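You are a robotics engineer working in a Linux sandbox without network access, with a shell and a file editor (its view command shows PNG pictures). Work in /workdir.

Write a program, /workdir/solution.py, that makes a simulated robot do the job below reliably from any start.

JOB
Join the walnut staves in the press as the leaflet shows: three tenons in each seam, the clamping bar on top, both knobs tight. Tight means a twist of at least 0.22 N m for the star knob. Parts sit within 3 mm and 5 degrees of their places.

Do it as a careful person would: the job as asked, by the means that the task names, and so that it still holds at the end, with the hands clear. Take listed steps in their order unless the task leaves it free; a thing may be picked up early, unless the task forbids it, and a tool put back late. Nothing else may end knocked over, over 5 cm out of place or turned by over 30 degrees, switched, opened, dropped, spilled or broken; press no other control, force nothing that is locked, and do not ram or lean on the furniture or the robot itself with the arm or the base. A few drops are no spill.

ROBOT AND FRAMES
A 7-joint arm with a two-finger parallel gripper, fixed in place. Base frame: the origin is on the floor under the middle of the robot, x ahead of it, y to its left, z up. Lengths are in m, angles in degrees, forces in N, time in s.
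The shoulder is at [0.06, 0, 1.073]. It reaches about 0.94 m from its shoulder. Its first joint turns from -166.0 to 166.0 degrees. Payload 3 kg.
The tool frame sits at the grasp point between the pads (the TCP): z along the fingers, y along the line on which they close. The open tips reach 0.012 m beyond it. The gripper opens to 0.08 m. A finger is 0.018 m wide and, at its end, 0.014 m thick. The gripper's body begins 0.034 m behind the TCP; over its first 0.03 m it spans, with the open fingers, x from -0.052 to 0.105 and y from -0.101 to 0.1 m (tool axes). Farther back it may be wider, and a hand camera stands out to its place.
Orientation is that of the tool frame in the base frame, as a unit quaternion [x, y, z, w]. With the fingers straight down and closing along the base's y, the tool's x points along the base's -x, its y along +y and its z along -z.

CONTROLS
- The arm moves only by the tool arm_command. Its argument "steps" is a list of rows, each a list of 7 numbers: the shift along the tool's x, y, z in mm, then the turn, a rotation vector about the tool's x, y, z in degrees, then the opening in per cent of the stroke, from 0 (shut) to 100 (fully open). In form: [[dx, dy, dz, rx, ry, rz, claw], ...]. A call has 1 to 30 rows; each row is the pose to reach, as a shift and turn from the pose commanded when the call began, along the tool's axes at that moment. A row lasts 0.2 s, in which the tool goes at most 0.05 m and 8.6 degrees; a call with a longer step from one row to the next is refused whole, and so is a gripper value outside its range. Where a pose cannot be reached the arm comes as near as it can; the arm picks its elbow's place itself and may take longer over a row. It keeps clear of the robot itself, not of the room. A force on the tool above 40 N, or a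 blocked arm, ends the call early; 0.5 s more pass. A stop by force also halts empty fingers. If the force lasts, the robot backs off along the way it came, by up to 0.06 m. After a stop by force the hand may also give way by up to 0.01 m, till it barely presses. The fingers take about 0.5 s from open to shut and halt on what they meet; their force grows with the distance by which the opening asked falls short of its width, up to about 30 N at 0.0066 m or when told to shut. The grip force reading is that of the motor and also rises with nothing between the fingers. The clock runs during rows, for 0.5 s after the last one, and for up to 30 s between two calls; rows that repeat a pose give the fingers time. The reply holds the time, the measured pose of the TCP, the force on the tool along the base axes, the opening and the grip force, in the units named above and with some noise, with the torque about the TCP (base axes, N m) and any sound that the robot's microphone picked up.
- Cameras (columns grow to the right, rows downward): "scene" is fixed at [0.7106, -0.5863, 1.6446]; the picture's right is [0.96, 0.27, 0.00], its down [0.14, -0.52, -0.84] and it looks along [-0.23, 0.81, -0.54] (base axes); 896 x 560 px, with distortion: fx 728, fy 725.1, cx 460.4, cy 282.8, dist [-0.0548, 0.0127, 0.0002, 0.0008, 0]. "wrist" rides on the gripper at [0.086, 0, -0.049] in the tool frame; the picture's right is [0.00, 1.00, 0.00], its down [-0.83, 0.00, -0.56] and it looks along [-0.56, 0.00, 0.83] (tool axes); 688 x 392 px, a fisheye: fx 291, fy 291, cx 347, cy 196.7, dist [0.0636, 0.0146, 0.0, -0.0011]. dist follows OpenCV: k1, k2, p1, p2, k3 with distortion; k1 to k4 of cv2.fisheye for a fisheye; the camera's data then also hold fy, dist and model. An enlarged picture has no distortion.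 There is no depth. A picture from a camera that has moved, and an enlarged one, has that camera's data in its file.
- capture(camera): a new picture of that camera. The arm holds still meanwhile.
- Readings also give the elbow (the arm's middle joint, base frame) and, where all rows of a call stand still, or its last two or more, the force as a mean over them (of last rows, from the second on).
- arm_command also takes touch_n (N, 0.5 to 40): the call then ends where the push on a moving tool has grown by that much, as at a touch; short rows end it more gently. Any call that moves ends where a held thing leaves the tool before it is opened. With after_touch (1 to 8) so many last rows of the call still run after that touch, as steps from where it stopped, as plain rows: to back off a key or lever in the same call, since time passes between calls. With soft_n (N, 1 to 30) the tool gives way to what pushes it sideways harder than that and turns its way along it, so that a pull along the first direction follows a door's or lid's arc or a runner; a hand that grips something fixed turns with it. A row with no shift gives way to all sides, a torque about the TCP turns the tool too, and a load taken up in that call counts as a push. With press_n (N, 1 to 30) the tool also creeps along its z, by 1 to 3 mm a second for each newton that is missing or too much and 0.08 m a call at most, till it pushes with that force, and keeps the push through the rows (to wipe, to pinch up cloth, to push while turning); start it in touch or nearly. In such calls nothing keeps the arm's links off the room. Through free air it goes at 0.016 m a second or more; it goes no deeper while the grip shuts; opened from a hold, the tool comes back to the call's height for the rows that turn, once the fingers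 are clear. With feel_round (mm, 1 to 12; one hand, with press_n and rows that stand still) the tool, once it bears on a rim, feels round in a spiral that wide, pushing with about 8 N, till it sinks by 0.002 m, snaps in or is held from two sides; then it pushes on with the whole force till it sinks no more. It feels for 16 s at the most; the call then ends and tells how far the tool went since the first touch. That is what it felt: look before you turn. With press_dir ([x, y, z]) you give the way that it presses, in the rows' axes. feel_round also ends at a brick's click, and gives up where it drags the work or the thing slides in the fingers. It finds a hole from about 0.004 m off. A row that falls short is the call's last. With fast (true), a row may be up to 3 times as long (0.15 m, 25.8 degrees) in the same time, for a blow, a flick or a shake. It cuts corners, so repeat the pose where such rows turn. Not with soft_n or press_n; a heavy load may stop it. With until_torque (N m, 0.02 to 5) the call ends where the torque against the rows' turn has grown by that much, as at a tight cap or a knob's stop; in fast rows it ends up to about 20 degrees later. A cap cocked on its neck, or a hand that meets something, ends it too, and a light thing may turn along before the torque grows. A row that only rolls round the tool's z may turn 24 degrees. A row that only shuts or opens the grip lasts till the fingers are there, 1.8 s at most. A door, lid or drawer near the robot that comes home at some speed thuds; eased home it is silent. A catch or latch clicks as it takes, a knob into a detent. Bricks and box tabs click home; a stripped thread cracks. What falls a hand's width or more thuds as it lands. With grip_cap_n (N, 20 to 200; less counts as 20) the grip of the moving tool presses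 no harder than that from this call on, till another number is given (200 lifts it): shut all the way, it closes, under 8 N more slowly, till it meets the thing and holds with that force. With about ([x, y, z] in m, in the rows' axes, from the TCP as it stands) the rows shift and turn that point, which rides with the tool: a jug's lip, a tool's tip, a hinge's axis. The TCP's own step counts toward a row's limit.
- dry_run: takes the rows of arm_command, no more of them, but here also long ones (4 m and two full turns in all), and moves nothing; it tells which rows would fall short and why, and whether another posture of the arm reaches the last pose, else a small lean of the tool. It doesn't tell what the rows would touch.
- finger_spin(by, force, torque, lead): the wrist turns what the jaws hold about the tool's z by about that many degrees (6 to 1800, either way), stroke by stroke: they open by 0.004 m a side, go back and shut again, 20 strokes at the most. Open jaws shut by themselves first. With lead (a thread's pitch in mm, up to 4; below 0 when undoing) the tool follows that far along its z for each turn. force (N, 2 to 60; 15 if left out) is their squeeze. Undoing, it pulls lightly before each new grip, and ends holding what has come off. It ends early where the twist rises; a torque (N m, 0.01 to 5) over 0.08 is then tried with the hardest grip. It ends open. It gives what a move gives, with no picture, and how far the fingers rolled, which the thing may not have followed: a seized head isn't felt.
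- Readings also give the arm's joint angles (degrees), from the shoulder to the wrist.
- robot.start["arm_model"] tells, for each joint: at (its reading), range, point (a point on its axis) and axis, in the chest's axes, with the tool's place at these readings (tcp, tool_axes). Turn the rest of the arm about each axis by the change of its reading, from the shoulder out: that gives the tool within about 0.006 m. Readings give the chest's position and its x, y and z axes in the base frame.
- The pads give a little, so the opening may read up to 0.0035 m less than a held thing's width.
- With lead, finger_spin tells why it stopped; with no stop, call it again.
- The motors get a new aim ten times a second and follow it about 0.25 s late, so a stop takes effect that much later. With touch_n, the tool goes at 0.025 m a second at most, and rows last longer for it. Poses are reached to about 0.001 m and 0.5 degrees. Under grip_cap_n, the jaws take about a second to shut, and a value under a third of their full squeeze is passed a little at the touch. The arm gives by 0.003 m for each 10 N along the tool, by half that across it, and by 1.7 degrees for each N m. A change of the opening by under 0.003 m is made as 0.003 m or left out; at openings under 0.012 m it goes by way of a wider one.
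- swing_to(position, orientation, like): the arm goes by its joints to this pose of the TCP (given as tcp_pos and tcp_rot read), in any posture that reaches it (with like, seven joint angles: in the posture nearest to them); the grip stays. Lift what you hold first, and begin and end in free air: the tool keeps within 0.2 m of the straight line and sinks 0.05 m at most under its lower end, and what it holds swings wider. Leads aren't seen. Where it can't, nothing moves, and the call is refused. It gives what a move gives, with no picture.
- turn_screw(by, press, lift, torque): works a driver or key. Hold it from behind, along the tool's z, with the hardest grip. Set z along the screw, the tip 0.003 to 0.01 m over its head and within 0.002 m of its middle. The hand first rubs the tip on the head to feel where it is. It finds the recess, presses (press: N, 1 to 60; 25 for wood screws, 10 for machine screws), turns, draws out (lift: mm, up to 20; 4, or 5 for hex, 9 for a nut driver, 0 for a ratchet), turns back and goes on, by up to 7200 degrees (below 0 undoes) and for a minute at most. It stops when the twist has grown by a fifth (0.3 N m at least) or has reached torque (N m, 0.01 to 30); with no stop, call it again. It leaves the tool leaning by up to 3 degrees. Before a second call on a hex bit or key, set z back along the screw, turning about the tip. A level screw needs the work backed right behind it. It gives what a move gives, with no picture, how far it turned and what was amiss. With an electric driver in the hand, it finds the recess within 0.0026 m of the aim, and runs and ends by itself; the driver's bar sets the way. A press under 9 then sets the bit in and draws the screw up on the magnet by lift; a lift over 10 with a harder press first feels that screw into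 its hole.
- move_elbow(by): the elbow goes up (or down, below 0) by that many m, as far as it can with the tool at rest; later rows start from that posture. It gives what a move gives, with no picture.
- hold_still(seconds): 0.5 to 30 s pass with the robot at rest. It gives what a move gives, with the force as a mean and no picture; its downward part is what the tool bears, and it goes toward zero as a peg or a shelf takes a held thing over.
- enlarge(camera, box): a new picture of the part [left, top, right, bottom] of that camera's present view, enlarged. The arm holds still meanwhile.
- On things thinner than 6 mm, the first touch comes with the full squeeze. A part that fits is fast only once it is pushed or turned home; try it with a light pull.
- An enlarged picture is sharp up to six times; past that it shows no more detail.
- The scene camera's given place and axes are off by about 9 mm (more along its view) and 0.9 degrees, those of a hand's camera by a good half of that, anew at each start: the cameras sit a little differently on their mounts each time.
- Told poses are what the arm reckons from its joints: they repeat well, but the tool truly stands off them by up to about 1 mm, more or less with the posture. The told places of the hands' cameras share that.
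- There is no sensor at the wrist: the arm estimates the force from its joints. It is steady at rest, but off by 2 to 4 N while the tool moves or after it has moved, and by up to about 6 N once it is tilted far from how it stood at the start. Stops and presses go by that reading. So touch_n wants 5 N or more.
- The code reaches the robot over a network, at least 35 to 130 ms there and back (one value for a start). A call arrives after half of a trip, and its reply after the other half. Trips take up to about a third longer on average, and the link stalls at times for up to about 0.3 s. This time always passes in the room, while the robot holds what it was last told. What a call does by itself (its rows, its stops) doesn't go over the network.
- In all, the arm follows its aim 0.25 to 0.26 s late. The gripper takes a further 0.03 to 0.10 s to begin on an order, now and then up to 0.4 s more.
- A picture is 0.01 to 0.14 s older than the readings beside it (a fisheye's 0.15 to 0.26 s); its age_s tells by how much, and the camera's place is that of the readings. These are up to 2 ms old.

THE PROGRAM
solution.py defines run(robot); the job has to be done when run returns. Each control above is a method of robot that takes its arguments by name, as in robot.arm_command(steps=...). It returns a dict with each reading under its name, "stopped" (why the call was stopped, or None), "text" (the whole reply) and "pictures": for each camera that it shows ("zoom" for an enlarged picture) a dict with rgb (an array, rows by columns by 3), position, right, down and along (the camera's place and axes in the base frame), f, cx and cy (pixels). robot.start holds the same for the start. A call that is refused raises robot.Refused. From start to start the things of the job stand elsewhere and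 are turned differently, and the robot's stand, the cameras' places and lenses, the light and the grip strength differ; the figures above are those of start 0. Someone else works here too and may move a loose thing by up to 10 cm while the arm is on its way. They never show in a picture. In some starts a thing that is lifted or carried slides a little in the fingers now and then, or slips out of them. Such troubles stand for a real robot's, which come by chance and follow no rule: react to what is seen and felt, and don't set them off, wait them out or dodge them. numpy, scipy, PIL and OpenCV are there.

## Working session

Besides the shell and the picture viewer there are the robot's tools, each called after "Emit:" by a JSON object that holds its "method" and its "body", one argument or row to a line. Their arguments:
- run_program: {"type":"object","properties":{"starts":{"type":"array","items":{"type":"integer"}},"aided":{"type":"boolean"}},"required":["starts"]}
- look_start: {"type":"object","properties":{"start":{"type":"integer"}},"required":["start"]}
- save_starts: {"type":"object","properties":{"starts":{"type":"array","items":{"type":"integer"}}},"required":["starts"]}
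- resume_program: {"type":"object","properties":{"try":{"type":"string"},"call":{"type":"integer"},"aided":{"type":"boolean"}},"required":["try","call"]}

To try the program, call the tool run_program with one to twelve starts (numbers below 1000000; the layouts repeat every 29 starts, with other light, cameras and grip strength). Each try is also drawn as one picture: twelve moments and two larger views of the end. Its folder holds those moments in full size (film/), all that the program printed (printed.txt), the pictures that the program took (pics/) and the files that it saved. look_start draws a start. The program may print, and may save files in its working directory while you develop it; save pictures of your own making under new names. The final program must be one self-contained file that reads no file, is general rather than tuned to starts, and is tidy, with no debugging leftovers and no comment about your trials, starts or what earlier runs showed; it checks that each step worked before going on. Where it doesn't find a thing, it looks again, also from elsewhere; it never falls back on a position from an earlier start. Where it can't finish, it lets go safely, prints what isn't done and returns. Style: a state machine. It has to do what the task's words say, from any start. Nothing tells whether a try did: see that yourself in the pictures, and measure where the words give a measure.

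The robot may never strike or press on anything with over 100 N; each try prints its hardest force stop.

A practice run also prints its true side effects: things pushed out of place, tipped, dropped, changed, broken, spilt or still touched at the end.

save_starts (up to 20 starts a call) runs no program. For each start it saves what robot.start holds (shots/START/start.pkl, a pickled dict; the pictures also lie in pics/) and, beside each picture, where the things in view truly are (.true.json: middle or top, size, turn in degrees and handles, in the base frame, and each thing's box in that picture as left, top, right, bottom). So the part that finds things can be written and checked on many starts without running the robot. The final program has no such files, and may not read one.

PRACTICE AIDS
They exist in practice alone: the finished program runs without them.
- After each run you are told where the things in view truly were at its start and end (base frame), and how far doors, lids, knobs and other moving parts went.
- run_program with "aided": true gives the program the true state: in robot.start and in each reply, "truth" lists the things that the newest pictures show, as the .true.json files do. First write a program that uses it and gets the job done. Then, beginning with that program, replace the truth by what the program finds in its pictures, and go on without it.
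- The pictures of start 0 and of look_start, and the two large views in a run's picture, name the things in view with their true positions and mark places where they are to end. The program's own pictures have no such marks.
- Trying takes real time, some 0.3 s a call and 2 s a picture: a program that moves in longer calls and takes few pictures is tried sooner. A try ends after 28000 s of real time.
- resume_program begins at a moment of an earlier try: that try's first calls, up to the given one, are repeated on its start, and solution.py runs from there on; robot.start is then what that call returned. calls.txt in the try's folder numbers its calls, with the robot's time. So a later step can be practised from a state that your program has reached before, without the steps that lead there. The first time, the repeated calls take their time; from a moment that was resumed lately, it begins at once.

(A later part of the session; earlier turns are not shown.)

```bash
cd /workdir; ls; wc -l src/*.py; cat build.sh; cat src/70_plan.py
```

```text
build.sh
dev
pics
runs
shots
solution.py
src
start0
view
    19 src/00_head.py
    74 src/10_geometry.py
    97 src/20_shapes.py
   132 src/25_parts.py
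   283 src/30_vision.py
   236 src/40_arm.py
    71 src/45_room.py
    42 src/50_eyes.py
   101 src/55_find.py
   316 src/60_bench.py
   373 src/70_plan.py
   278 src/75_look.py
   376 src/80_job.py
  2398 total
#!/bin/bash
cd /workdir && python3 - <<'P'
import glob,re
t='\n\n\n'.join(open(f).read().strip('\n') for f in sorted(glob.glob('src/*.py')))+'\n'
open('dev/sol.py','w').write(t)
P
# ---------------------------------------------------------------- choosing grips, places and routes

GRIP_WIDTH = {**dict.fromkeys(STAVES, STAVE_THICKNESS), TENON: TENON_THICKNESS, BAR: BAR_WIDTH, KNOB: 37.2 * MM}
GRIP_DEPTHS = {**dict.fromkeys(STAVES, (0.016, 0.008, 0.002)), TENON: (0.004, 0.001), BAR: (0.007, 0.002, -0.004, -0.008),
               KNOB: (0.004, -0.001)}
LOOK_HEIGHT = {**dict.fromkeys(STAVES, 0.09), TENON: 0.055, BAR: 0.11, KNOB: 0.055}
SEAT_DEPTH = {FIRST_STAVE: CHEEK_HEIGHT, INNER_STAVE: TENON_OUT, LAST_STAVE: TENON_OUT, TENON: TENON_LENGTH - TENON_OUT,
              BAR: ROD_HEIGHT - 4 * STAVE_HEIGHT, KNOB: KNOB_CATCH}
HOVER, SLIDE_LIFT, PIVOT = 8 * MM, 2 * MM, 5 * MM
KNOB_START_ROLL = -140.0
KNOB_CLEAR = 0.052
DETOUR_COST = 2.2
LAST_RESORT = 0.3


class Grip:
    """A way to hold a part: the tool's pose in the part's frame, and a cost that grows with the risk.

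    The hand may come in leaning about the part's length; the part then rights itself between the pads.
    A grip that is not firm only serves to slide the part over the bench.
    """

    flip, lean = np.eye(4), np.eye(4)
    firm, feel = True, 0.0

    def on(self, pose):
        return pose @ self.flip @ self.hold @ self.lean

    def suits(self, pose):
        """Whether the fingers can come down on both sides of a part at a pose."""
        tool = pose @ self.flip @ self.hold
        return abs(tool[2, 1]) < 0.3 and tool[2, 2] < -0.7

    def holds(self, width):
        return self.widths[0] < width < self.widths[1]


class FaceGrip(Grip):
    """A grip from above, with the pads flat on a part's faces."""

    def __init__(self, kind, offset, depth, yaw, pitch, lean, play):
        self.hold = shift(offset, 0, -depth) @ turn(z=yaw) @ FINGERS_DOWN @ turn(y=pitch)
        self.lean = turn(x=lean)
        askew = abs(wrap(yaw, kind.period))
        self.width = GRIP_WIDTH[kind] + 4.3 * MM * math.sin(math.radians(3 * askew))
        self.widths = GRIP_WIDTH[kind] + np.array([-3.5, 6 if kind is KNOB else 2]) * MM
        self.opening = self.width + 2 * play + 0.026 * math.tan(math.radians(abs(lean)))
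        self.firm = abs(offset) < 0.08 and depth > -0.005
        self.cost = (abs(offset) / 0.036 + abs(pitch) / 7 + abs(lean) / (2 if kind is TENON else 5) + 1.2 * (askew > 0)
                     + (GRIP_DEPTHS[kind][0] - depth) / 0.006 + (play < 0.005) + 3 * (not self.firm))


def on_flat_tenon(face, yaw, pitch, along, above):
    """The tool pose whose lowest fingertip edge is that far from a flat tenon's end, and that far above its middle."""
    tool = turn(z=yaw) @ FINGERS_DOWN @ turn(y=pitch)
    edge = apply(tool, (-9 * MM * np.sign(pitch), 0, 12 * MM))
    return turn(z=face) @ turn(x=-90) @ turn(z=90) @ shift(*((along, 0, above) - edge)) @ tool


class EdgeGrip(Grip):
    """A grip with the very fingertips on the edges of a tenon that lies flat. They feel for the surface first."""

    feel, width, widths = 4 * MM, TENON_WIDTH, TENON_WIDTH + np.array([-3.5, 2]) * MM

    def __init__(self, other_end, face, yaw, pitch, play):
        toward_tip = pitch * math.cos(math.radians(yaw))
        self.hold = on_flat_tenon(face, yaw, pitch, (3 if toward_tip > 0 else 9 if pitch else 1) * MM, -1.5 * MM)
        self.flip = TENON.turned_over if other_end else np.eye(4)
        self.opening = self.width + 2 * play
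        self.cost = 3 + abs(toward_tip - 10) / 15 + yaw / 400 + (play < 0.005)


class TipGrip(Grip):
    """The shut fingertips pressed on a tenon that lies flat, to drag it."""

    firm, feel, width, opening, widths = False, 4 * MM, 0.0, 0.0, (-1.0, 3 * MM)

    def __init__(self, face, yaw, pitch):
        self.hold = on_flat_tenon(face, yaw, pitch, TENON_LENGTH / 2, TENON_THICKNESS / 2)
        self.cost = 7 + abs(pitch) / 15


@functools.cache
def grips_for(kind):
    """All grips on a kind of part, the best first."""
    along = () if kind in (TENON, KNOB) else (0.018, 0.036, 0.054, 0.072, 0.11, kind.length / 2 - 0.009)
    leans = (3, 6, 9, 12) if kind is TENON else (7, 13, 20, 27, 35)
    offsets, leans = ([0, *(side * value for value in values for side in (1, -1))] for values in (along, leans))
    choices = itertools.product(offsets, GRIP_DEPTHS[kind], range(0, 360, 15 if kind is KNOB else 180),
                                (0, 12, 22, 32, -8), leans, (0.007, 0.003))
    grips = [FaceGrip(kind, *choice) for choice in choices if choice[1] > -0.005 or not choice[4]]
    if kind is TENON:
        slants = [(0, pitch) for pitch in (0, 10, 20, 32, -10)] + [(180, pitch) for pitch in (0, 10, -10, -20)]
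        grips += [EdgeGrip(end, face, *slant, play) for end, face, slant, play
                  in itertools.product((False, True), (0, 180), slants, (0.006, 0.003))]
        grips += [TipGrip(*choice) for choice in itertools.product((0, 180), range(0, 360, 15), (0, 15, 30))]
    part = Blocks([(np.eye(4), kind.shape.bulk)])
    hand = np.vstack([hand_blocks(0)[:1], HAND_EXTRAS])
    return sorted((grip for grip in grips if part.gaps_to_boxes(grip.hold, hand).min() > 2 * HAND_MARGIN),
                  key=lambda grip: grip.cost)


def hang_angle(tenon):
    """By how much a tenon in the hand points from the fingers' direction toward the tool's x."""
    return math.degrees(math.atan2(-tenon.pose[0, 2], -tenon.pose[2, 2]))


class Errand:
    """A part, the grip, swivel and margins with which it is taken, and the pose and swivel with which it is set down.

    It goes to its seat in the press, or is carried, slid or dragged to a better place on the bench.
    """

    def __init__(self, part, take, goal, goal_swivel, way):
        self.part, self.goal, self.goal_swivel, self.way = part, goal, goal_swivel, way
        self.grip, self.swivel, self.margins = take


SEAT, CARRY, SLIDE, DRAG = "seat", "carry", "slide", "drag"


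def column_over(tool, height):
    return [raised(tool, rise) for rise in np.linspace(0, height, 4)]


class Planner:
    def __init__(self, chain, bench):
        self.chain, self.bench = chain, bench
        self.failed = []

    def has_failed(self, tool):
        """Whether two grips have already failed at about this pose of the tool."""
        return sum(np.abs(tool - other)[:3, 3].max() < 2 * MM and np.abs(tool - other).max() < 0.04 for other in self.failed) > 1

    def next_errand(self):
        """The step that is due, unless a part should first be moved to where the hand can get at it."""
        bench = self.bench
        for kind, steps in sorted(bench.turns().items(), key=lambda item: -item[1][0]):
            parts = [part for part in bench.loose if part.kind is kind and kind is not TENON]
            for part, step in zip(sorted(parts, key=lambda part: -self.cost(part, steps[-1])), steps):
                budget = self.cost(part, step) - DETOUR_COST
                for margins in (1.0, LAST_RESORT) if budget == math.inf else (1.0,):
                    errand = self.shift_aside(part, step, budget, margins)
                    if errand:
                        return errand
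        step = len(bench.built)
        kind = STEPS[step][0]
        for tenon in [part for part in bench.loose if part.kind is kind is TENON and part.sightings]:
            errand = self.fetch(tenon, step) or self.drag_clear(tenon, step)
            if errand:
                return errand
        last = bench.turns()[kind][-1]
        for margins in (1.0, LAST_RESORT):
            errands = list(filter(None, (self.fetch(part, step, margins=margins) for part in bench.loose if part.kind is kind)))
            if errands:
                return min(errands, key=lambda errand: errand.grip.cost - 0.9 * min(self.cost(errand.part, last), 30))
        return None

    def cost(self, part, step, pose=None, limit=math.inf):
        errand = self.fetch(part, step, pose, limit)
        return errand.grip.cost if errand else math.inf

    def takes(self, obstacles, kind, pose, grips, gap=0.5 * MM, margins=1.0):
        """Those of the grips with which a part at a pose can be reached and lifted, each with a swivel and the margins."""
        room = Room(self.chain, obstacles, margins)
        beside = Room(self.chain, [body for body in obstacles if body not in (self.bench.surroundings, self.bench.rack)])
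        overlap = min(beside.body_gap(pose, kind.shape), 0.0)
        for grip in grips:
            tool = grip.on(pose)
            if grip.suits(pose) and self.chain.may_reach(tool) and not self.has_failed(tool):
                swivel = room.swivel_for(column_over(tool, LOOK_HEIGHT[kind]), grip.opening, gap=gap)
                if swivel is not None and beside.body_gap(tool @ inverse(grip.hold), kind.shape) > overlap - 2 * MM:
                    yield grip, swivel, margins

    def still_takes(self, errand):
        """Whether an errand's grip still has room, now that its part has been measured from close by."""
        part, grip = errand.part, errand.grip
        room = Room(self.chain, self.bench.obstacles(part), errand.margins)
        return room.admits(column_over(grip.on(part.pose), 0.05), grip.opening, gap=-1 * MM, swivel=errand.swivel)

    def spin_grip(self, knob):
        """The tool pose and the swivel for a grip across the lobes of a knob on its rod, with room to roll both ways."""
        room = Room(self.chain, self.bench.obstacles(knob))
        tools = [upright(*knob.pose[:3, 3], yaw_of(knob.pose) + yaw) @ grips_for(KNOB)[0].hold for yaw in range(0, 360, 60)]
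        tool = min(tools, key=lambda tool: abs(self.chain.roll(tool) + 75))
        return tool, room.swivel_for([tool], KNOB_CLEAR) or 0.0

    def seat_for(self, room, step, hold, width, near, gap=2 * MM):
        """A seat and a swivel for a part that is held in the given way; of several, the one with the least turning."""
        kind, place = STEPS[step]
        if kind is KNOB and lean_of(hold @ FINGERS_DOWN) > 4:
            return None
        wanted = KNOB_START_ROLL if kind is KNOB else self.chain.roll(near)
        seats = [self.bench.press.pose @ place @ turn(z=yaw) for yaw in range(0, 360, 30 if kind is KNOB else 180)]
        for seat in sorted(seats, key=lambda seat: abs(self.chain.roll(seat @ hold) - wanted)):
            swivel = room.swivel_for(column_over(seat @ hold, SEAT_DEPTH[kind] + HOVER), width + 0.014, gap=gap)
            if swivel is not None:
                return seat, swivel
        return None

    def fetch(self, part, step, pose=None, limit=math.inf, margins=1.0):
        """The best way to bring a part to its seat when a step is due, or None.

        A later step and a new pose have to leave more room.
        """
        gap = 0.5 * MM + 2 * MM * (step > len(self.bench.built)) + 2.5 * MM * (pose is not None)
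        pose = part.pose if pose is None else pose
        obstacles = self.bench.foreseen(step, part)
        room, seats = Room(self.chain, obstacles), {}
        grips = (grip for grip in grips_for(part.kind) if grip.firm and grip.cost < limit)
        for take in self.takes(obstacles, part.kind, pose, grips, gap, margins):
            grip = take[0]
            if isinstance(grip, EdgeGrip):
                return Errand(part, take, None, 0.0, CARRY)
            key = grip.hold.tobytes()
            if key not in seats:
                seats[key] = self.seat_for(room, step, grip.hold, grip.width, grip.on(pose))
            if seats[key]:
                return Errand(part, take, *seats[key], SEAT)
        return None

    def free_places(self, part):
        """Free places on the bench, the nearest first, each with whether it is a mere shift."""
        bench, here = self.bench, upright(*part.pose[:2, 3], TABLE + part.kind.height, yaw_of(part.pose))
        places = [(far, bench.press.pose @ turn(z=way) @ shift(far) @ turn(z=-way) @ bench.local(here), True)
                  for far in np.arange(0.02, 0.15, 0.02) for way in range(0, 360, 30)]
        for x, y, yaw in itertools.product(np.arange(-0.52, 0.53, 0.04), np.arange(-0.2, 0.2, 0.03), (0, 90)):
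            pose = at_height(bench.press.pose @ upright(x, y, 0, yaw), here[2, 3])
            places.append((0.15 + np.linalg.norm(pose[:3, 3] - here[:3, 3]), pose, False))
        room = Room(self.chain, bench.obstacles(part, bench.surroundings))
        return [(pose, shifted) for _, pose, shifted in sorted(places, key=lambda place: place[0])
                if bench.on_top(Part(part.kind, pose).outline(), 0.015) and room.body_gap(pose, part.shape) > 0.01]

    def shift_aside(self, part, step, budget, margins):
        """A way to move a part to where it can be fetched when its step is due, or at least gripped firmly.

        Both grips together have to cost less than the budget.
        """
        obstacles = self.bench.obstacles(part)
        grips = (grip for grip in grips_for(part.kind) if grip.cost < budget)
        takes = list(itertools.islice(self.takes(obstacles, part.kind, part.pose, grips, margins=margins), 30))
        if not takes:
            return None
        takes = [take for take in takes if take[0].cost < takes[0][0].cost + 3]
        budget -= takes[0][0].cost
        room, can_carry = Room(self.chain, obstacles), any(take[0].firm for take in takes)
        places = [(pose, shifted) for pose, shifted in self.free_places(part) if shifted or can_carry]
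        tests = [lambda pose, limit=limit: self.fetch(part, step, pose, min(limit, budget)) for limit in (1.1, 2.6, 5)]
        if not can_carry and budget == math.inf:
            firm = [grip for grip in grips_for(part.kind) if grip.firm and grip.cost < 8]
            tests.append(lambda pose: next(self.takes(obstacles, part.kind, pose, firm), None))
        for test, (pose, shifted) in itertools.product(tests, places):
            errands = (self.move_to(room, part, take, pose @ turn(z=yaw), shifted and not yaw)
                       for take in takes for yaw in np.arange(0, 360, part.kind.period))
            errand = test(pose) and next(filter(None, errands), None)
            if errand:
                return errand
        return None

    def drag_clear(self, tenon, step):
        """The errand that drags a flat tenon to the nearest place on the bench where it can be gripped."""
        bench = self.bench
        obstacles, bulk = bench.obstacles(tenon), tenon.shape
        room, beside = Room(self.chain, obstacles), Room(self.chain, bench.obstacles(tenon, bench.surroundings))
        grips = [grip for grip in grips_for(TENON) if isinstance(grip, TipGrip)]
        takes = list(self.takes(obstacles, TENON, tenon.pose, grips, margins=LAST_RESORT))
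        least = min(beside.body_gap(raised(tenon.pose, 2 * MM), bulk), 2 * MM) - 1.5 * MM
        for far, way in itertools.product(np.arange(0.02, 0.3, 0.02) if takes else (), range(0, 360, 20)):
            moves = [shift(*share * far * turn(z=way)[:3, 0]) for share in np.linspace(0, 1, 2 + int(far / 0.01))]
            goal = moves[-1] @ tenon.pose
            landed = raised(goal, TABLE + TENON_THICKNESS / 2 - (goal @ TENON.centre)[2, 3])
            if (bench.on_top(Part(TENON, goal).outline(), 0.03) and beside.body_gap(landed, bulk) > 0.01
                    and all(beside.body_gap(raised(move @ tenon.pose, 2 * MM), bulk) > least for move in moves)
                    and self.fetch(tenon, step, raised(landed, 2.5 * MM))):
                for take in takes:
                    if room.admits([move @ take[0].on(tenon.pose) for move in moves], 0.0, gap=-2 * MM, swivel=take[1]):
                        return Errand(tenon, take, goal, take[1], DRAG)
        return None

    def move_to(self, room, part, take, pose, shifted):
        """The errand that slides or carries a part to a pose, if there is room for it."""
        grip, swivel, _ = take
        column = column_over(pose @ grip.hold, LOOK_HEIGHT[part.kind])
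        if shifted and not grip.firm and room.admits(column, grip.opening, swivel=swivel):
            way = straight(raised(grip.on(part.pose), SLIDE_LIFT), raised(column[0], SLIDE_LIFT), 0.015)
            beside = Room(self.chain, self.bench.obstacles(part, self.bench.surroundings))
            least = min(beside.body_gap(part.pose, part.shape), 3 * MM) - 1 * MM
            if (room.admits(way, grip.width, swivel=swivel)
                    and all(beside.body_gap(tool @ inverse(grip.hold), part.shape) > least for tool in way)):
                return Errand(part, take, pose, swivel, SLIDE)
        goal_swivel = room.swivel_for(column, grip.opening) if grip.firm else None
        return None if goal_swivel is None else Errand(part, take, pose, goal_swivel, CARRY)

    def destination(self, errand, near):
        """Brings an errand's goal into line with how its part truly lies in the hand.

        A part that cannot be seated so goes to a free place, if possible to one from which it is easily fetched.
        """
        part, width = errand.part, errand.grip.width
        room, hold = Room(self.chain, self.bench.obstacles()), inverse(part.pose)
        seat = errand.way == SEAT and self.seat_for(room, len(self.bench.built), hold, width, near, gap=0.0)
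        if seat:
            errand.goal, errand.goal_swivel = seat
            return
        planned = [errand.goal] if errand.way == CARRY and errand.goal is not None else []
        step, free = self.bench.turns()[part.kind][0], self.free_places(Part(part.kind, near @ part.pose))
        others = (pose @ turn(z=yaw) for limit in (1.1, 5, None) for pose, _ in free
                  if limit is None or self.fetch(part, step, pose, limit) for yaw in np.arange(0, 360, part.kind.period))
        for pose in itertools.chain(planned, others):
            swivel = room.swivel_for(column_over(pose @ hold, LOOK_HEIGHT[part.kind]), width + 0.014, gap=-0.5 * MM)
            if swivel is not None:
                errand.goal, errand.goal_swivel, errand.way = pose, swivel, CARRY
                return
        raise Trouble(f"there is no place for the {part.kind.name}")

    def upending(self, tenon, near):
        """Tool poses that press the tip of a tenon against the top of a rod, till it hangs straight from the fingers."""
        pivot, angle = apply(tenon.pose, (0, 0, -PIVOT)), hang_angle(tenon)
        side, room, ways = np.sign(angle), Room(self.chain, self.bench.obstacles()), []
        for end, yaw in itertools.product((1, -1), range(0, 360, 30)):
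            frame, tools = self.bench.press.pose @ upright(end * ROD_PLACE, 0, ROD_HEIGHT + 18 * MM, yaw), []
            for left in np.linspace(1, 0, 25):
                slope = math.radians(min(abs(angle), 40) * left)
                apart = ROD_RADIUS + TENON_THICKNESS / 2 * math.cos(slope) + (TENON_LENGTH - PIVOT - 1 * MM) * math.sin(slope)
                pitch = side * math.degrees(slope) - angle * left
                tools.append(frame @ shift(-side * apart) @ FINGERS_DOWN @ turn(y=pitch) @ shift(*-pivot))
            back = shift(*-side * 8 * MM * frame[:3, 0])
            tools = [back @ tools[0], *tools, back @ tools[-1]]
            if room.admits(tools[::4], TENON_WIDTH, gap=3 * MM):
                first, last = (self.chain.solve(tools[k]) for k in (0, -2))
                ways.append((abs(first[4]) + abs(last[6] - self.chain.roll(near)) / 4 + 3 * max(0, 30 - first[5]), tools))
        if not ways:
            raise Trouble("there is no room to turn the tenon upright")
        return min(ways, key=lambda way: way[0])[1]

    def route(self, arm, goal, swivel=0.0):
        """Three legs to a goal in free air: up, round the front of the press or over it, and down."""
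        room, load = Room(self.chain, self.bench.obstacles()), self.bench.held
        start, swivels, opening = arm.pose, (arm.swivel, swivel), max(arm.opening, arm.width)
        hang = 0.03 if load is None else max(tool[2, 3] - apply(tool, load.outline())[:, 2].min() for tool in (start, goal))
        rod_top = self.bench.press.pose[2, 3] + ROD_HEIGHT
        lowest = max(min(start[2, 3], goal[2, 3]), rod_top - 0.125)
        over_all = max(start[2, 3], goal[2, 3], rod_top + KNOB_HEIGHT + 0.015 + hang)
        for need in (0.012, 0.004):
            for level in np.linspace(lowest, over_all, 1 + math.ceil((over_all - lowest) / 0.06)):
                ends = [self.hub(room, pose, level, swivel, opening, load) for pose, swivel in zip((start, goal), swivels)]
                for front in () if any(end is None for end in ends) else (None, -0.135, -0.17, -0.21):
                    across = self.across(*ends, front)
                    spare = [min(np.linalg.norm(pose[:2, 3] - end[:2, 3]) for end in ends) for pose in across]
                    if room.admits(across, opening, load, gap=np.minimum(0.15 * np.array(spare), need) - 1 * MM):
                        return ends[0], across, goal, swivel
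        raise Trouble("there is no free way for the hand")

    def hub(self, room, pose, level, swivel, opening, load):
        """The place at a level or higher, above a pose or near that, which can be reached from it in a straight line."""
        bearing, distance, height = self.chain.polar(pose[:3, 3])
        least = min(0.0, room.hand_gap(pose, opening), room.limb_gap(pose, swivel),
                    0.0 if load is None else room.body_gap(pose @ load.pose, load.shape)) - 1 * MM
        hub = pose.copy()
        for nearer in sorted(np.arange(-0.1, 0.25, 0.02), key=abs):
            hub[:3, 3] = self.chain.from_polar(bearing, distance - nearer, max(level, height))
            if (room.admits([hub], opening, load, gap=least)
                    and room.admits(straight(pose, hub), opening, load, gap=least, swivel=swivel)):
                return hub
        return None

    def across(self, start, goal, front):
        """A way, straight or through a lane that far in front of the press."""
        stops = [start, goal]
        if front is not None:
            away = self.bench.press.pose[:3, 1]
            stops[1:1] = [shift(*(away * min(front - self.bench.local(pose)[1, 3], 0))) @ pose for pose in stops]
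        return [pose for first, last in zip(stops, stops[1:]) for pose in self.chain.sweep(first, last)]
```

```bash
cd /workdir; cat src/80_job.py
```

```text
# ---------------------------------------------------------------- the job

SEAT_PUSH, DRAG_PUSH = 15.0, 6.0
HANGS_STRAIGHT = 20.0
SEATED = 2.5 * MM
SAFE_HEIGHT = 1.08
THREAD_PITCH = 1.25 * MM
SPIN_TWIST, ENOUGH_TWIST, AMPLE_TWIST = 0.3, 0.33, 0.45
MOST_MISSES, MOST_DEAD_ENDS, MOST_TROUBLES, MOST_STATES = 3, 3, 30, 500


class Job:
    """The state machine. Each state is a method that does one thing, checks it and returns the next state."""

    def __init__(self, robot):
        self.robot = robot
        self.arm = Arm(robot)
        self.eyes = Eyes(robot, self.arm)
        self.bench = self.planner = self.lookout = self.errand = self.seat_pose = None
        self.troubles = self.misses = self.dead_ends = 0
        self.tight = False

    def run(self, state):
        ways_out = {self.give_up: self.retire, self.retire: None}
        for count in itertools.count():
            spent = count > MOST_STATES or self.troubles > MOST_TROUBLES or self.dead_ends >= MOST_DEAD_ENDS
            if spent and state not in ways_out:
                state = self.give_up
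            try:
                state = state()
            except Exception as trouble:
                print(f"Trouble in state {state.__name__}: {trouble}")
                self.troubles += 1
                state = ways_out.get(state, self.recover)
            if state is None:
                return self.report()

    def go(self, goal, swivel=0.0):
        self.arm.travel(self.planner.route(self.arm, goal, swivel))

    # ------------------------------------------------------------ finding things

    def calibrate(self):
        press, view = find_press(self.arm, self.eyes)
        planner = Planner(self.arm.chain, Bench(press, self.arm.chain.shoulder))
        lookout = Lookout(self.arm, self.eyes, planner)
        lookout.calibrate(view)
        self.bench, self.planner, self.lookout = planner.bench, planner, lookout
        return self.survey

    def survey(self):
        self.lookout.survey()
        return self.choose

    def choose(self):
        if len(self.bench.built) == len(STEPS):
            return self.tighten
        self.errand = self.planner.next_errand()
        if not self.errand:
            self.dead_ends += 1
            kind = STEPS[len(self.bench.built)][0]
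            raise Trouble(f"no {kind.name} is " + ("within the hand's reach" if any(
                part.kind is kind for part in self.bench.loose) else "to be found"))
        self.dead_ends = 0
        return self.approach

    # ------------------------------------------------------------ taking a part

    def approach(self):
        part, grip = self.errand.part, self.errand.grip
        tool = grip.on(part.pose)
        self.arm.opening = grip.opening
        plain = part.kind in PLAIN and self.errand.way == SEAT
        views = self.lookout.end_views(part, yaw_of(tool)) if plain else []
        self.go(raised(tool, LOOK_HEIGHT[part.kind]), self.errand.swivel)
        if not self.lookout.confirm(part, views):
            self.bench.forget(part)
            raise Trouble(f"the {part.kind.name} is not where it was")
        return self.grasp if self.planner.still_takes(self.errand) else self.choose

    def grasp(self):
        arm, part, grip = self.arm, self.errand.part, self.errand.grip
        tool = grip.on(part.pose)
        self.planner.failed.append(tool)
        if arm.touch(raised(tool, 0.04), raised(tool, -grip.feel), force=6.0 if grip.feel else 8.0) > 2.5 * MM + grip.feel:
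            raise Trouble(f"something is in the way of the grip on the {part.kind.name}")
        arm.set_opening(0.0, rows=3)
        if not grip.holds(arm.width):
            arm.set_opening(grip.opening)
            self.bench.forget(part)
            raise Trouble(f"the fingers missed the {part.kind.name}")
        self.planner.failed.pop()
        self.bench.take(part, arm.pose @ inverse(grip.lean), grip.flip)
        self.misses = 0
        return {SLIDE: self.slide, DRAG: self.drag}.get(self.errand.way, self.lift)

    def check_grip(self):
        if not self.errand.grip.holds(self.arm.width):
            raise Trouble(f"the {self.bench.held.kind.name} has left the fingers")

    def lift(self):
        self.arm.move(raised(self.arm.pose, 0.03), rest=2, stride=0.015)
        return self.check_load

    def check_load(self):
        self.check_grip()
        self.lookout.measure_load()
        flat = isinstance(self.errand.grip, EdgeGrip) and abs(hang_angle(self.bench.held)) > HANGS_STRAIGHT
        return self.upend if flat else self.carry

    def carry(self):
        """Takes the part to its seat or its new place. One that will not seat is set down, to be taken afresh."""
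        errand, part = self.errand, self.bench.held
        if self.misses >= MOST_MISSES:
            errand.way, errand.goal = CARRY, None
        self.planner.destination(errand, self.arm.pose)
        height = SEAT_DEPTH[part.kind] + 2 * HOVER if errand.way == SEAT else 0.04
        self.go(raised(errand.goal @ inverse(part.pose), height), errand.goal_swivel)
        self.seat_pose = errand.goal
        self.check_grip()
        return self.aim if errand.way == SEAT else self.set_down

    # ------------------------------------------------------------ moving a part on the bench

    def slide(self):
        tool = self.errand.goal @ inverse(self.bench.held.pose)
        self.arm.touch(raised(self.arm.pose, SLIDE_LIFT), raised(tool, SLIDE_LIFT), tool, force=12.0)
        self.let_go(self.bench.loose)
        return self.choose

    def drag(self):
        arm, tenon = self.arm, self.bench.held
        self.bench.held = None
        goal = shift(*(self.errand.goal - arm.pose @ tenon.pose)[:2, 3]) @ arm.pose
        arm.press(DRAG_PUSH, -UP)
        arm.follow(straight(arm.pose, at_height(goal, arm.pose[2, 3]), 0.006), press_n=DRAG_PUSH, press_dir=arm.own(-UP))
        arm.move(raised(arm.pose, LOOK_HEIGHT[TENON]), stride=0.03)
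        return self.survey

    def upend(self):
        """Swings a tenon that was picked up flat, so that it hangs straight from the fingers."""
        arm, tenon = self.arm, self.bench.held
        tools = self.planner.upending(tenon, arm.pose)
        self.go(tools[0])
        self.check_grip()
        arm.follow(tools[1:], rest=2, touch_n=25.0)
        arm.move(raised(arm.pose, 0.035), rest=2, stride=0.015)
        self.check_grip()
        view = self.eyes.shoot(box_points(arm.pose @ shift(z=0.025), (0.045, 0.016, 0.027)))
        before, pivot = tenon.pose, shift(*apply(tenon.pose, (0, 0, -PIVOT)))
        for swung in -hang_angle(tenon) * np.linspace(1, 0, 3):
            tenon.pose = pivot @ turn(y=swung) @ inverse(pivot) @ before
            if fit_in_hand(tenon, view):
                break
        if abs(hang_angle(tenon)) > HANGS_STRAIGHT:
            raise Trouble("the tenon has not swung upright")
        return self.carry

    def set_down(self):
        part = self.bench.held
        self.lookout.measure_load()
        tool = self.errand.goal @ inverse(part.pose)
        self.arm.touch(raised(tool, 0.03), raised(tool, -4 * MM), force=6.0)
        if self.arm.pose[2, 3] > tool[2, 3] + 4 * MM:
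            raise Trouble(f"the place for the {part.kind.name} is not free")
        self.let_go(self.bench.loose)
        return self.choose

    def let_go(self, among):
        """Opens the fingers and draws the hand up to where it sees the part."""
        arm, part = self.arm, self.bench.held
        self.bench.put(arm.pose, among)
        arm.set_opening(arm.width + 0.014, rows=3)
        arm.move(raised(arm.pose, LOOK_HEIGHT[part.kind]), rest=3, stride=0.03)

    # ------------------------------------------------------------ seating a part

    def aim(self):
        """Measures the part in the hand, and its seat if the same picture shows that."""
        arm, bench, part = self.arm, self.bench, self.bench.held
        seat = bench.local(self.errand.goal)
        support, place = (bench.press, np.eye(4)) if part.kind in (BAR, KNOB) else bench.support()
        if part.kind is TENON:
            view = self.lookout.measure_load(box_points(self.errand.goal @ shift(z=-TENON_OUT), (0.05, 0.02, 0.005)))
            support = Body(support.shape, support.pose.copy())
            refine({support: (support.pose.copy(), (1 * MM, 1 * MM, 0.5 * MM, 0.1, 0.1, 0.2))}, [view],
                   bench.in_view(bench.support()[0]))
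        elif part.kind is KNOB:
            views, tool = [], arm.pose
            for roll in (90, 0):
                arm.roll(twist_of(inverse(arm.pose) @ tool @ turn(z=roll))[5], rest=3)
                views.append(self.lookout.measure_load(box_points(self.errand.goal @ shift(z=-0.025), (0.012, 0.012, 0.015))))
            support = Body(support.shape, support.pose.copy())
            refine({support: (support.pose.copy(), (2 * MM, 2 * MM, 1 * MM, 0.01, 0.01, 0.01))}, views, [part])
        else:
            self.lookout.measure_load()
            seat = shift(-np.clip(bench.local(support.pose)[0, 3], -0.5 * MM, 0.5 * MM)) @ seat
        if abs(wrap(yaw_of(bench.local(support.pose)))) > 90:
            place = place @ turn(z=180)
        self.seat_pose = support.pose @ inverse(place) @ seat
        return self.seat

    def seat(self):
        arm, part = self.arm, self.bench.held
        tool, depth = self.seat_pose @ inverse(part.pose), SEAT_DEPTH[part.kind]
        if not Room(arm.chain, self.bench.obstacles()).admits(column_over(tool, depth), arm.width, gap=-2 * MM, swivel=arm.swivel):
            self.misses += 1
            return self.carry
        arm.move(raised(tool, depth + HOVER), rest=3)
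        trials = (0, 3, -3, 6, -6, 9, -9) if part.kind in PLAIN else (0,)
        if not any(self.lower(shift(*along * MM * self.seat_pose[:3, 0]) @ tool) for along in trials):
            if part.kind not in PLAIN:
                arm.press(10.0, -UP, feel_round=3)
            self.check_grip()
            if arm.pose[2, 3] > tool[2, 3] + (2 * SEATED if part.kind is TENON else SEATED):
                raise Trouble(f"the {part.kind.name} does not go down into its seat")
        if part.kind is KNOB:
            return self.run_down
        self.let_go(self.bench.built)
        return self.check_seat

    def lower(self, tool):
        """Lowers the held part from just above its seat and presses it home; tells whether the tool has got down."""
        arm, kind = self.arm, self.bench.held.kind
        above = raised(tool, SEAT_DEPTH[kind] + 0.5 * HOVER)
        if arm.pose[2, 3] < above[2, 3]:
            arm.move(at_height(arm.pose, above[2, 3]), stride=0.01)
        arm.touch(above, raised(tool, -3 * MM))
        self.check_grip()
        if arm.pose[2, 3] > tool[2, 3] + SEATED / 2:
            arm.press(6.0 if kind is KNOB else SEAT_PUSH, -UP, rows=12)
            self.check_grip()
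        return arm.pose[2, 3] < tool[2, 3] + SEATED

    def check_seat(self):
        """Staves with mortises are known by what is measured here, the other parts by their seats.

        Before the panel grows higher, the bench is looked over for things that have been moved.
        """
        bench, part = self.bench, self.bench.built[-1]
        if not self.lookout.measure_built(part, self.seat_pose):
            bench.built.pop()
            bench.loose += [part] if part.sightings else []
            raise Trouble(f"the {part.kind.name} does not sit in its place")
        if "mortise" not in part.shape.tag:
            part.pose = self.seat_pose
        return self.survey if STEPS[len(bench.built)][0] in STAVES else self.choose

    # ------------------------------------------------------------ the knobs

    def run_down(self):
        """Starts a knob on its thread, tries it with a light pull, and spins it down till it is a turn short of the bar."""
        arm, bench = self.arm, self.bench
        arm.roll(120)
        self.check_grip()
        tool = arm.pose
        if arm.touch(raised(tool, 6 * MM), force=7.0) < 2 * MM:
            raise Trouble("the knob has not taken the thread")
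        arm.move(tool)
        bench.put(tool, bench.built)
        knob = bench.built[-1]
        gap = (STEPS[-1][1] - STEPS[BAR_STEP][1])[2, 3] - KNOB_HEIGHT - THREAD_PITCH * 4 / 3
        for _ in range(2):
            if self.spin(180 * gap / THREAD_PITCH):
                break
        knob.pose = raised(knob.pose, arm.pose[2, 3] - tool[2, 3])
        self.leave_knob()
        return self.check_knob

    def spin(self, angle):
        """Spins the knob between the fingers; tells whether its twist has risen to the tight one."""
        self.arm.note(self.robot.finger_spin(by=angle, force=20, torque=SPIN_TWIST, lead=THREAD_PITCH / MM))
        self.arm.opening = KNOB_CLEAR
        if self.arm.stopped and "twist" not in self.arm.stopped:
            raise Trouble(f"the knob does not spin: {self.arm.stopped}")
        return bool(self.arm.stopped)

    def leave_knob(self):
        self.arm.set_opening(KNOB_CLEAR)
        self.arm.move(raised(self.arm.pose, LOOK_HEIGHT[KNOB]), rest=3, stride=0.03)

    def check_knob(self):
        bench, knob = self.bench, self.bench.built[-1]
        if not self.lookout.measure_knob(knob, STEPS[len(bench.built) - 1][1]):
            bench.built.pop()
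            raise Trouble("the knob is not on its rod")
        return self.choose

    def reach_knob(self, knob):
        """Brings the open fingers round a knob on its rod, square to two pairs of its lobes."""
        self.arm.opening = KNOB_CLEAR
        tool, swivel = self.planner.spin_grip(knob)
        self.go(raised(tool, LOOK_HEIGHT[KNOB]), swivel)
        if not self.lookout.measure_knob(knob, self.bench.local(knob.pose)):
            raise Trouble("the knob cannot be made out on its rod")
        tool, swivel = self.planner.spin_grip(knob)
        if self.arm.touch(raised(tool, 0.03), tool) > 2.5 * MM:
            raise Trouble("something is in the way of the knob")

    def tighten(self):
        """Spins both knobs on, till their twist rises."""
        for knob in self.bench.built[:BAR_STEP:-1]:
            self.reach_knob(knob)
            rose = any(self.spin(1080) for _ in range(3))
            self.leave_knob()
            if not rose:
                raise Trouble("the knob does not get tight")
        return self.prove

    def prove(self):
        """Gives each knob a last slow bit of a turn, and reads the twist that this takes."""
        arm = self.arm
        for knob in self.bench.built[BAR_STEP + 1:]:
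            self.reach_knob(knob)
            unloaded = np.mean([arm.twist_after(angle) for angle in (-2, -2, 2, 2)])
            arm.set_opening(0.0, rows=3)
            twists = []
            while len(twists) < 14 and not (len(twists) > 2 and np.median(twists[-3:]) > AMPLE_TWIST):
                twists.append(arm.twist_after(2.0) - unloaded)
            self.leave_knob()
            if np.median(sorted(twists)[-5:]) < ENOUGH_TWIST:
                return self.tighten
        self.tight = True
        return self.retire

    # ------------------------------------------------------------ troubles and the end

    def recover(self):
        """Draws the hand out of whatever happened, and goes on with the part or looks at the bench anew."""
        arm, bench = self.arm, self.bench
        if not bench:
            return self.calibrate
        part = bench.held
        if part and self.errand.grip.holds(arm.width):
            self.misses += 1
            if arm.pose[2, 3] < SAFE_HEIGHT:
                arm.touch(raised(arm.pose, SEAT_DEPTH[part.kind] + 2 * HOVER), force=15.0)
            return self.check_load
        if part and self.errand.way == SEAT and np.linalg.norm((arm.pose @ part.pose - self.errand.goal)[:2, 3]) < 0.01:
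            self.let_go(bench.built)
            part.pose = self.seat_pose = self.errand.goal
            return self.check_knob if part.kind is KNOB else self.check_seat
        bench.held = None
        arm.set_opening(max(arm.opening, arm.width + 0.01))
        if arm.pose[2, 3] < SAFE_HEIGHT:
            arm.touch(raised(arm.pose, 0.05), force=15.0)
        return self.survey

    def give_up(self):
        """Sets down what the hand holds, on a free place if the hand can get to one."""
        if self.bench and self.bench.held:
            self.misses = MOST_MISSES
            try:
                self.carry()
            finally:
                self.arm.touch(at_height(self.arm.pose, TABLE), force=6.0)
                self.let_go(self.bench.loose)
        return self.retire if self.bench else None

    def retire(self):
        """Takes the hand clear of the work."""
        chain = self.arm.chain
        bearing = chain.polar(self.bench.press.pose[:3, 3])[0]
        self.go(upright(*chain.from_polar(bearing, 0.38, 1.17), bearing + 180) @ FINGERS_DOWN)
        return None

    def report(self):
        left = [kind.name for kind, _ in STEPS[len(self.bench.built) if self.bench else 0:]]
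        if left:
            print("Not fitted:", ", ".join(left))
        print("The panel is joined and both knobs are tight." if self.tight else "The knobs are not tight.")


def run(robot):
    job = Job(robot)
    job.run(job.calibrate)
```

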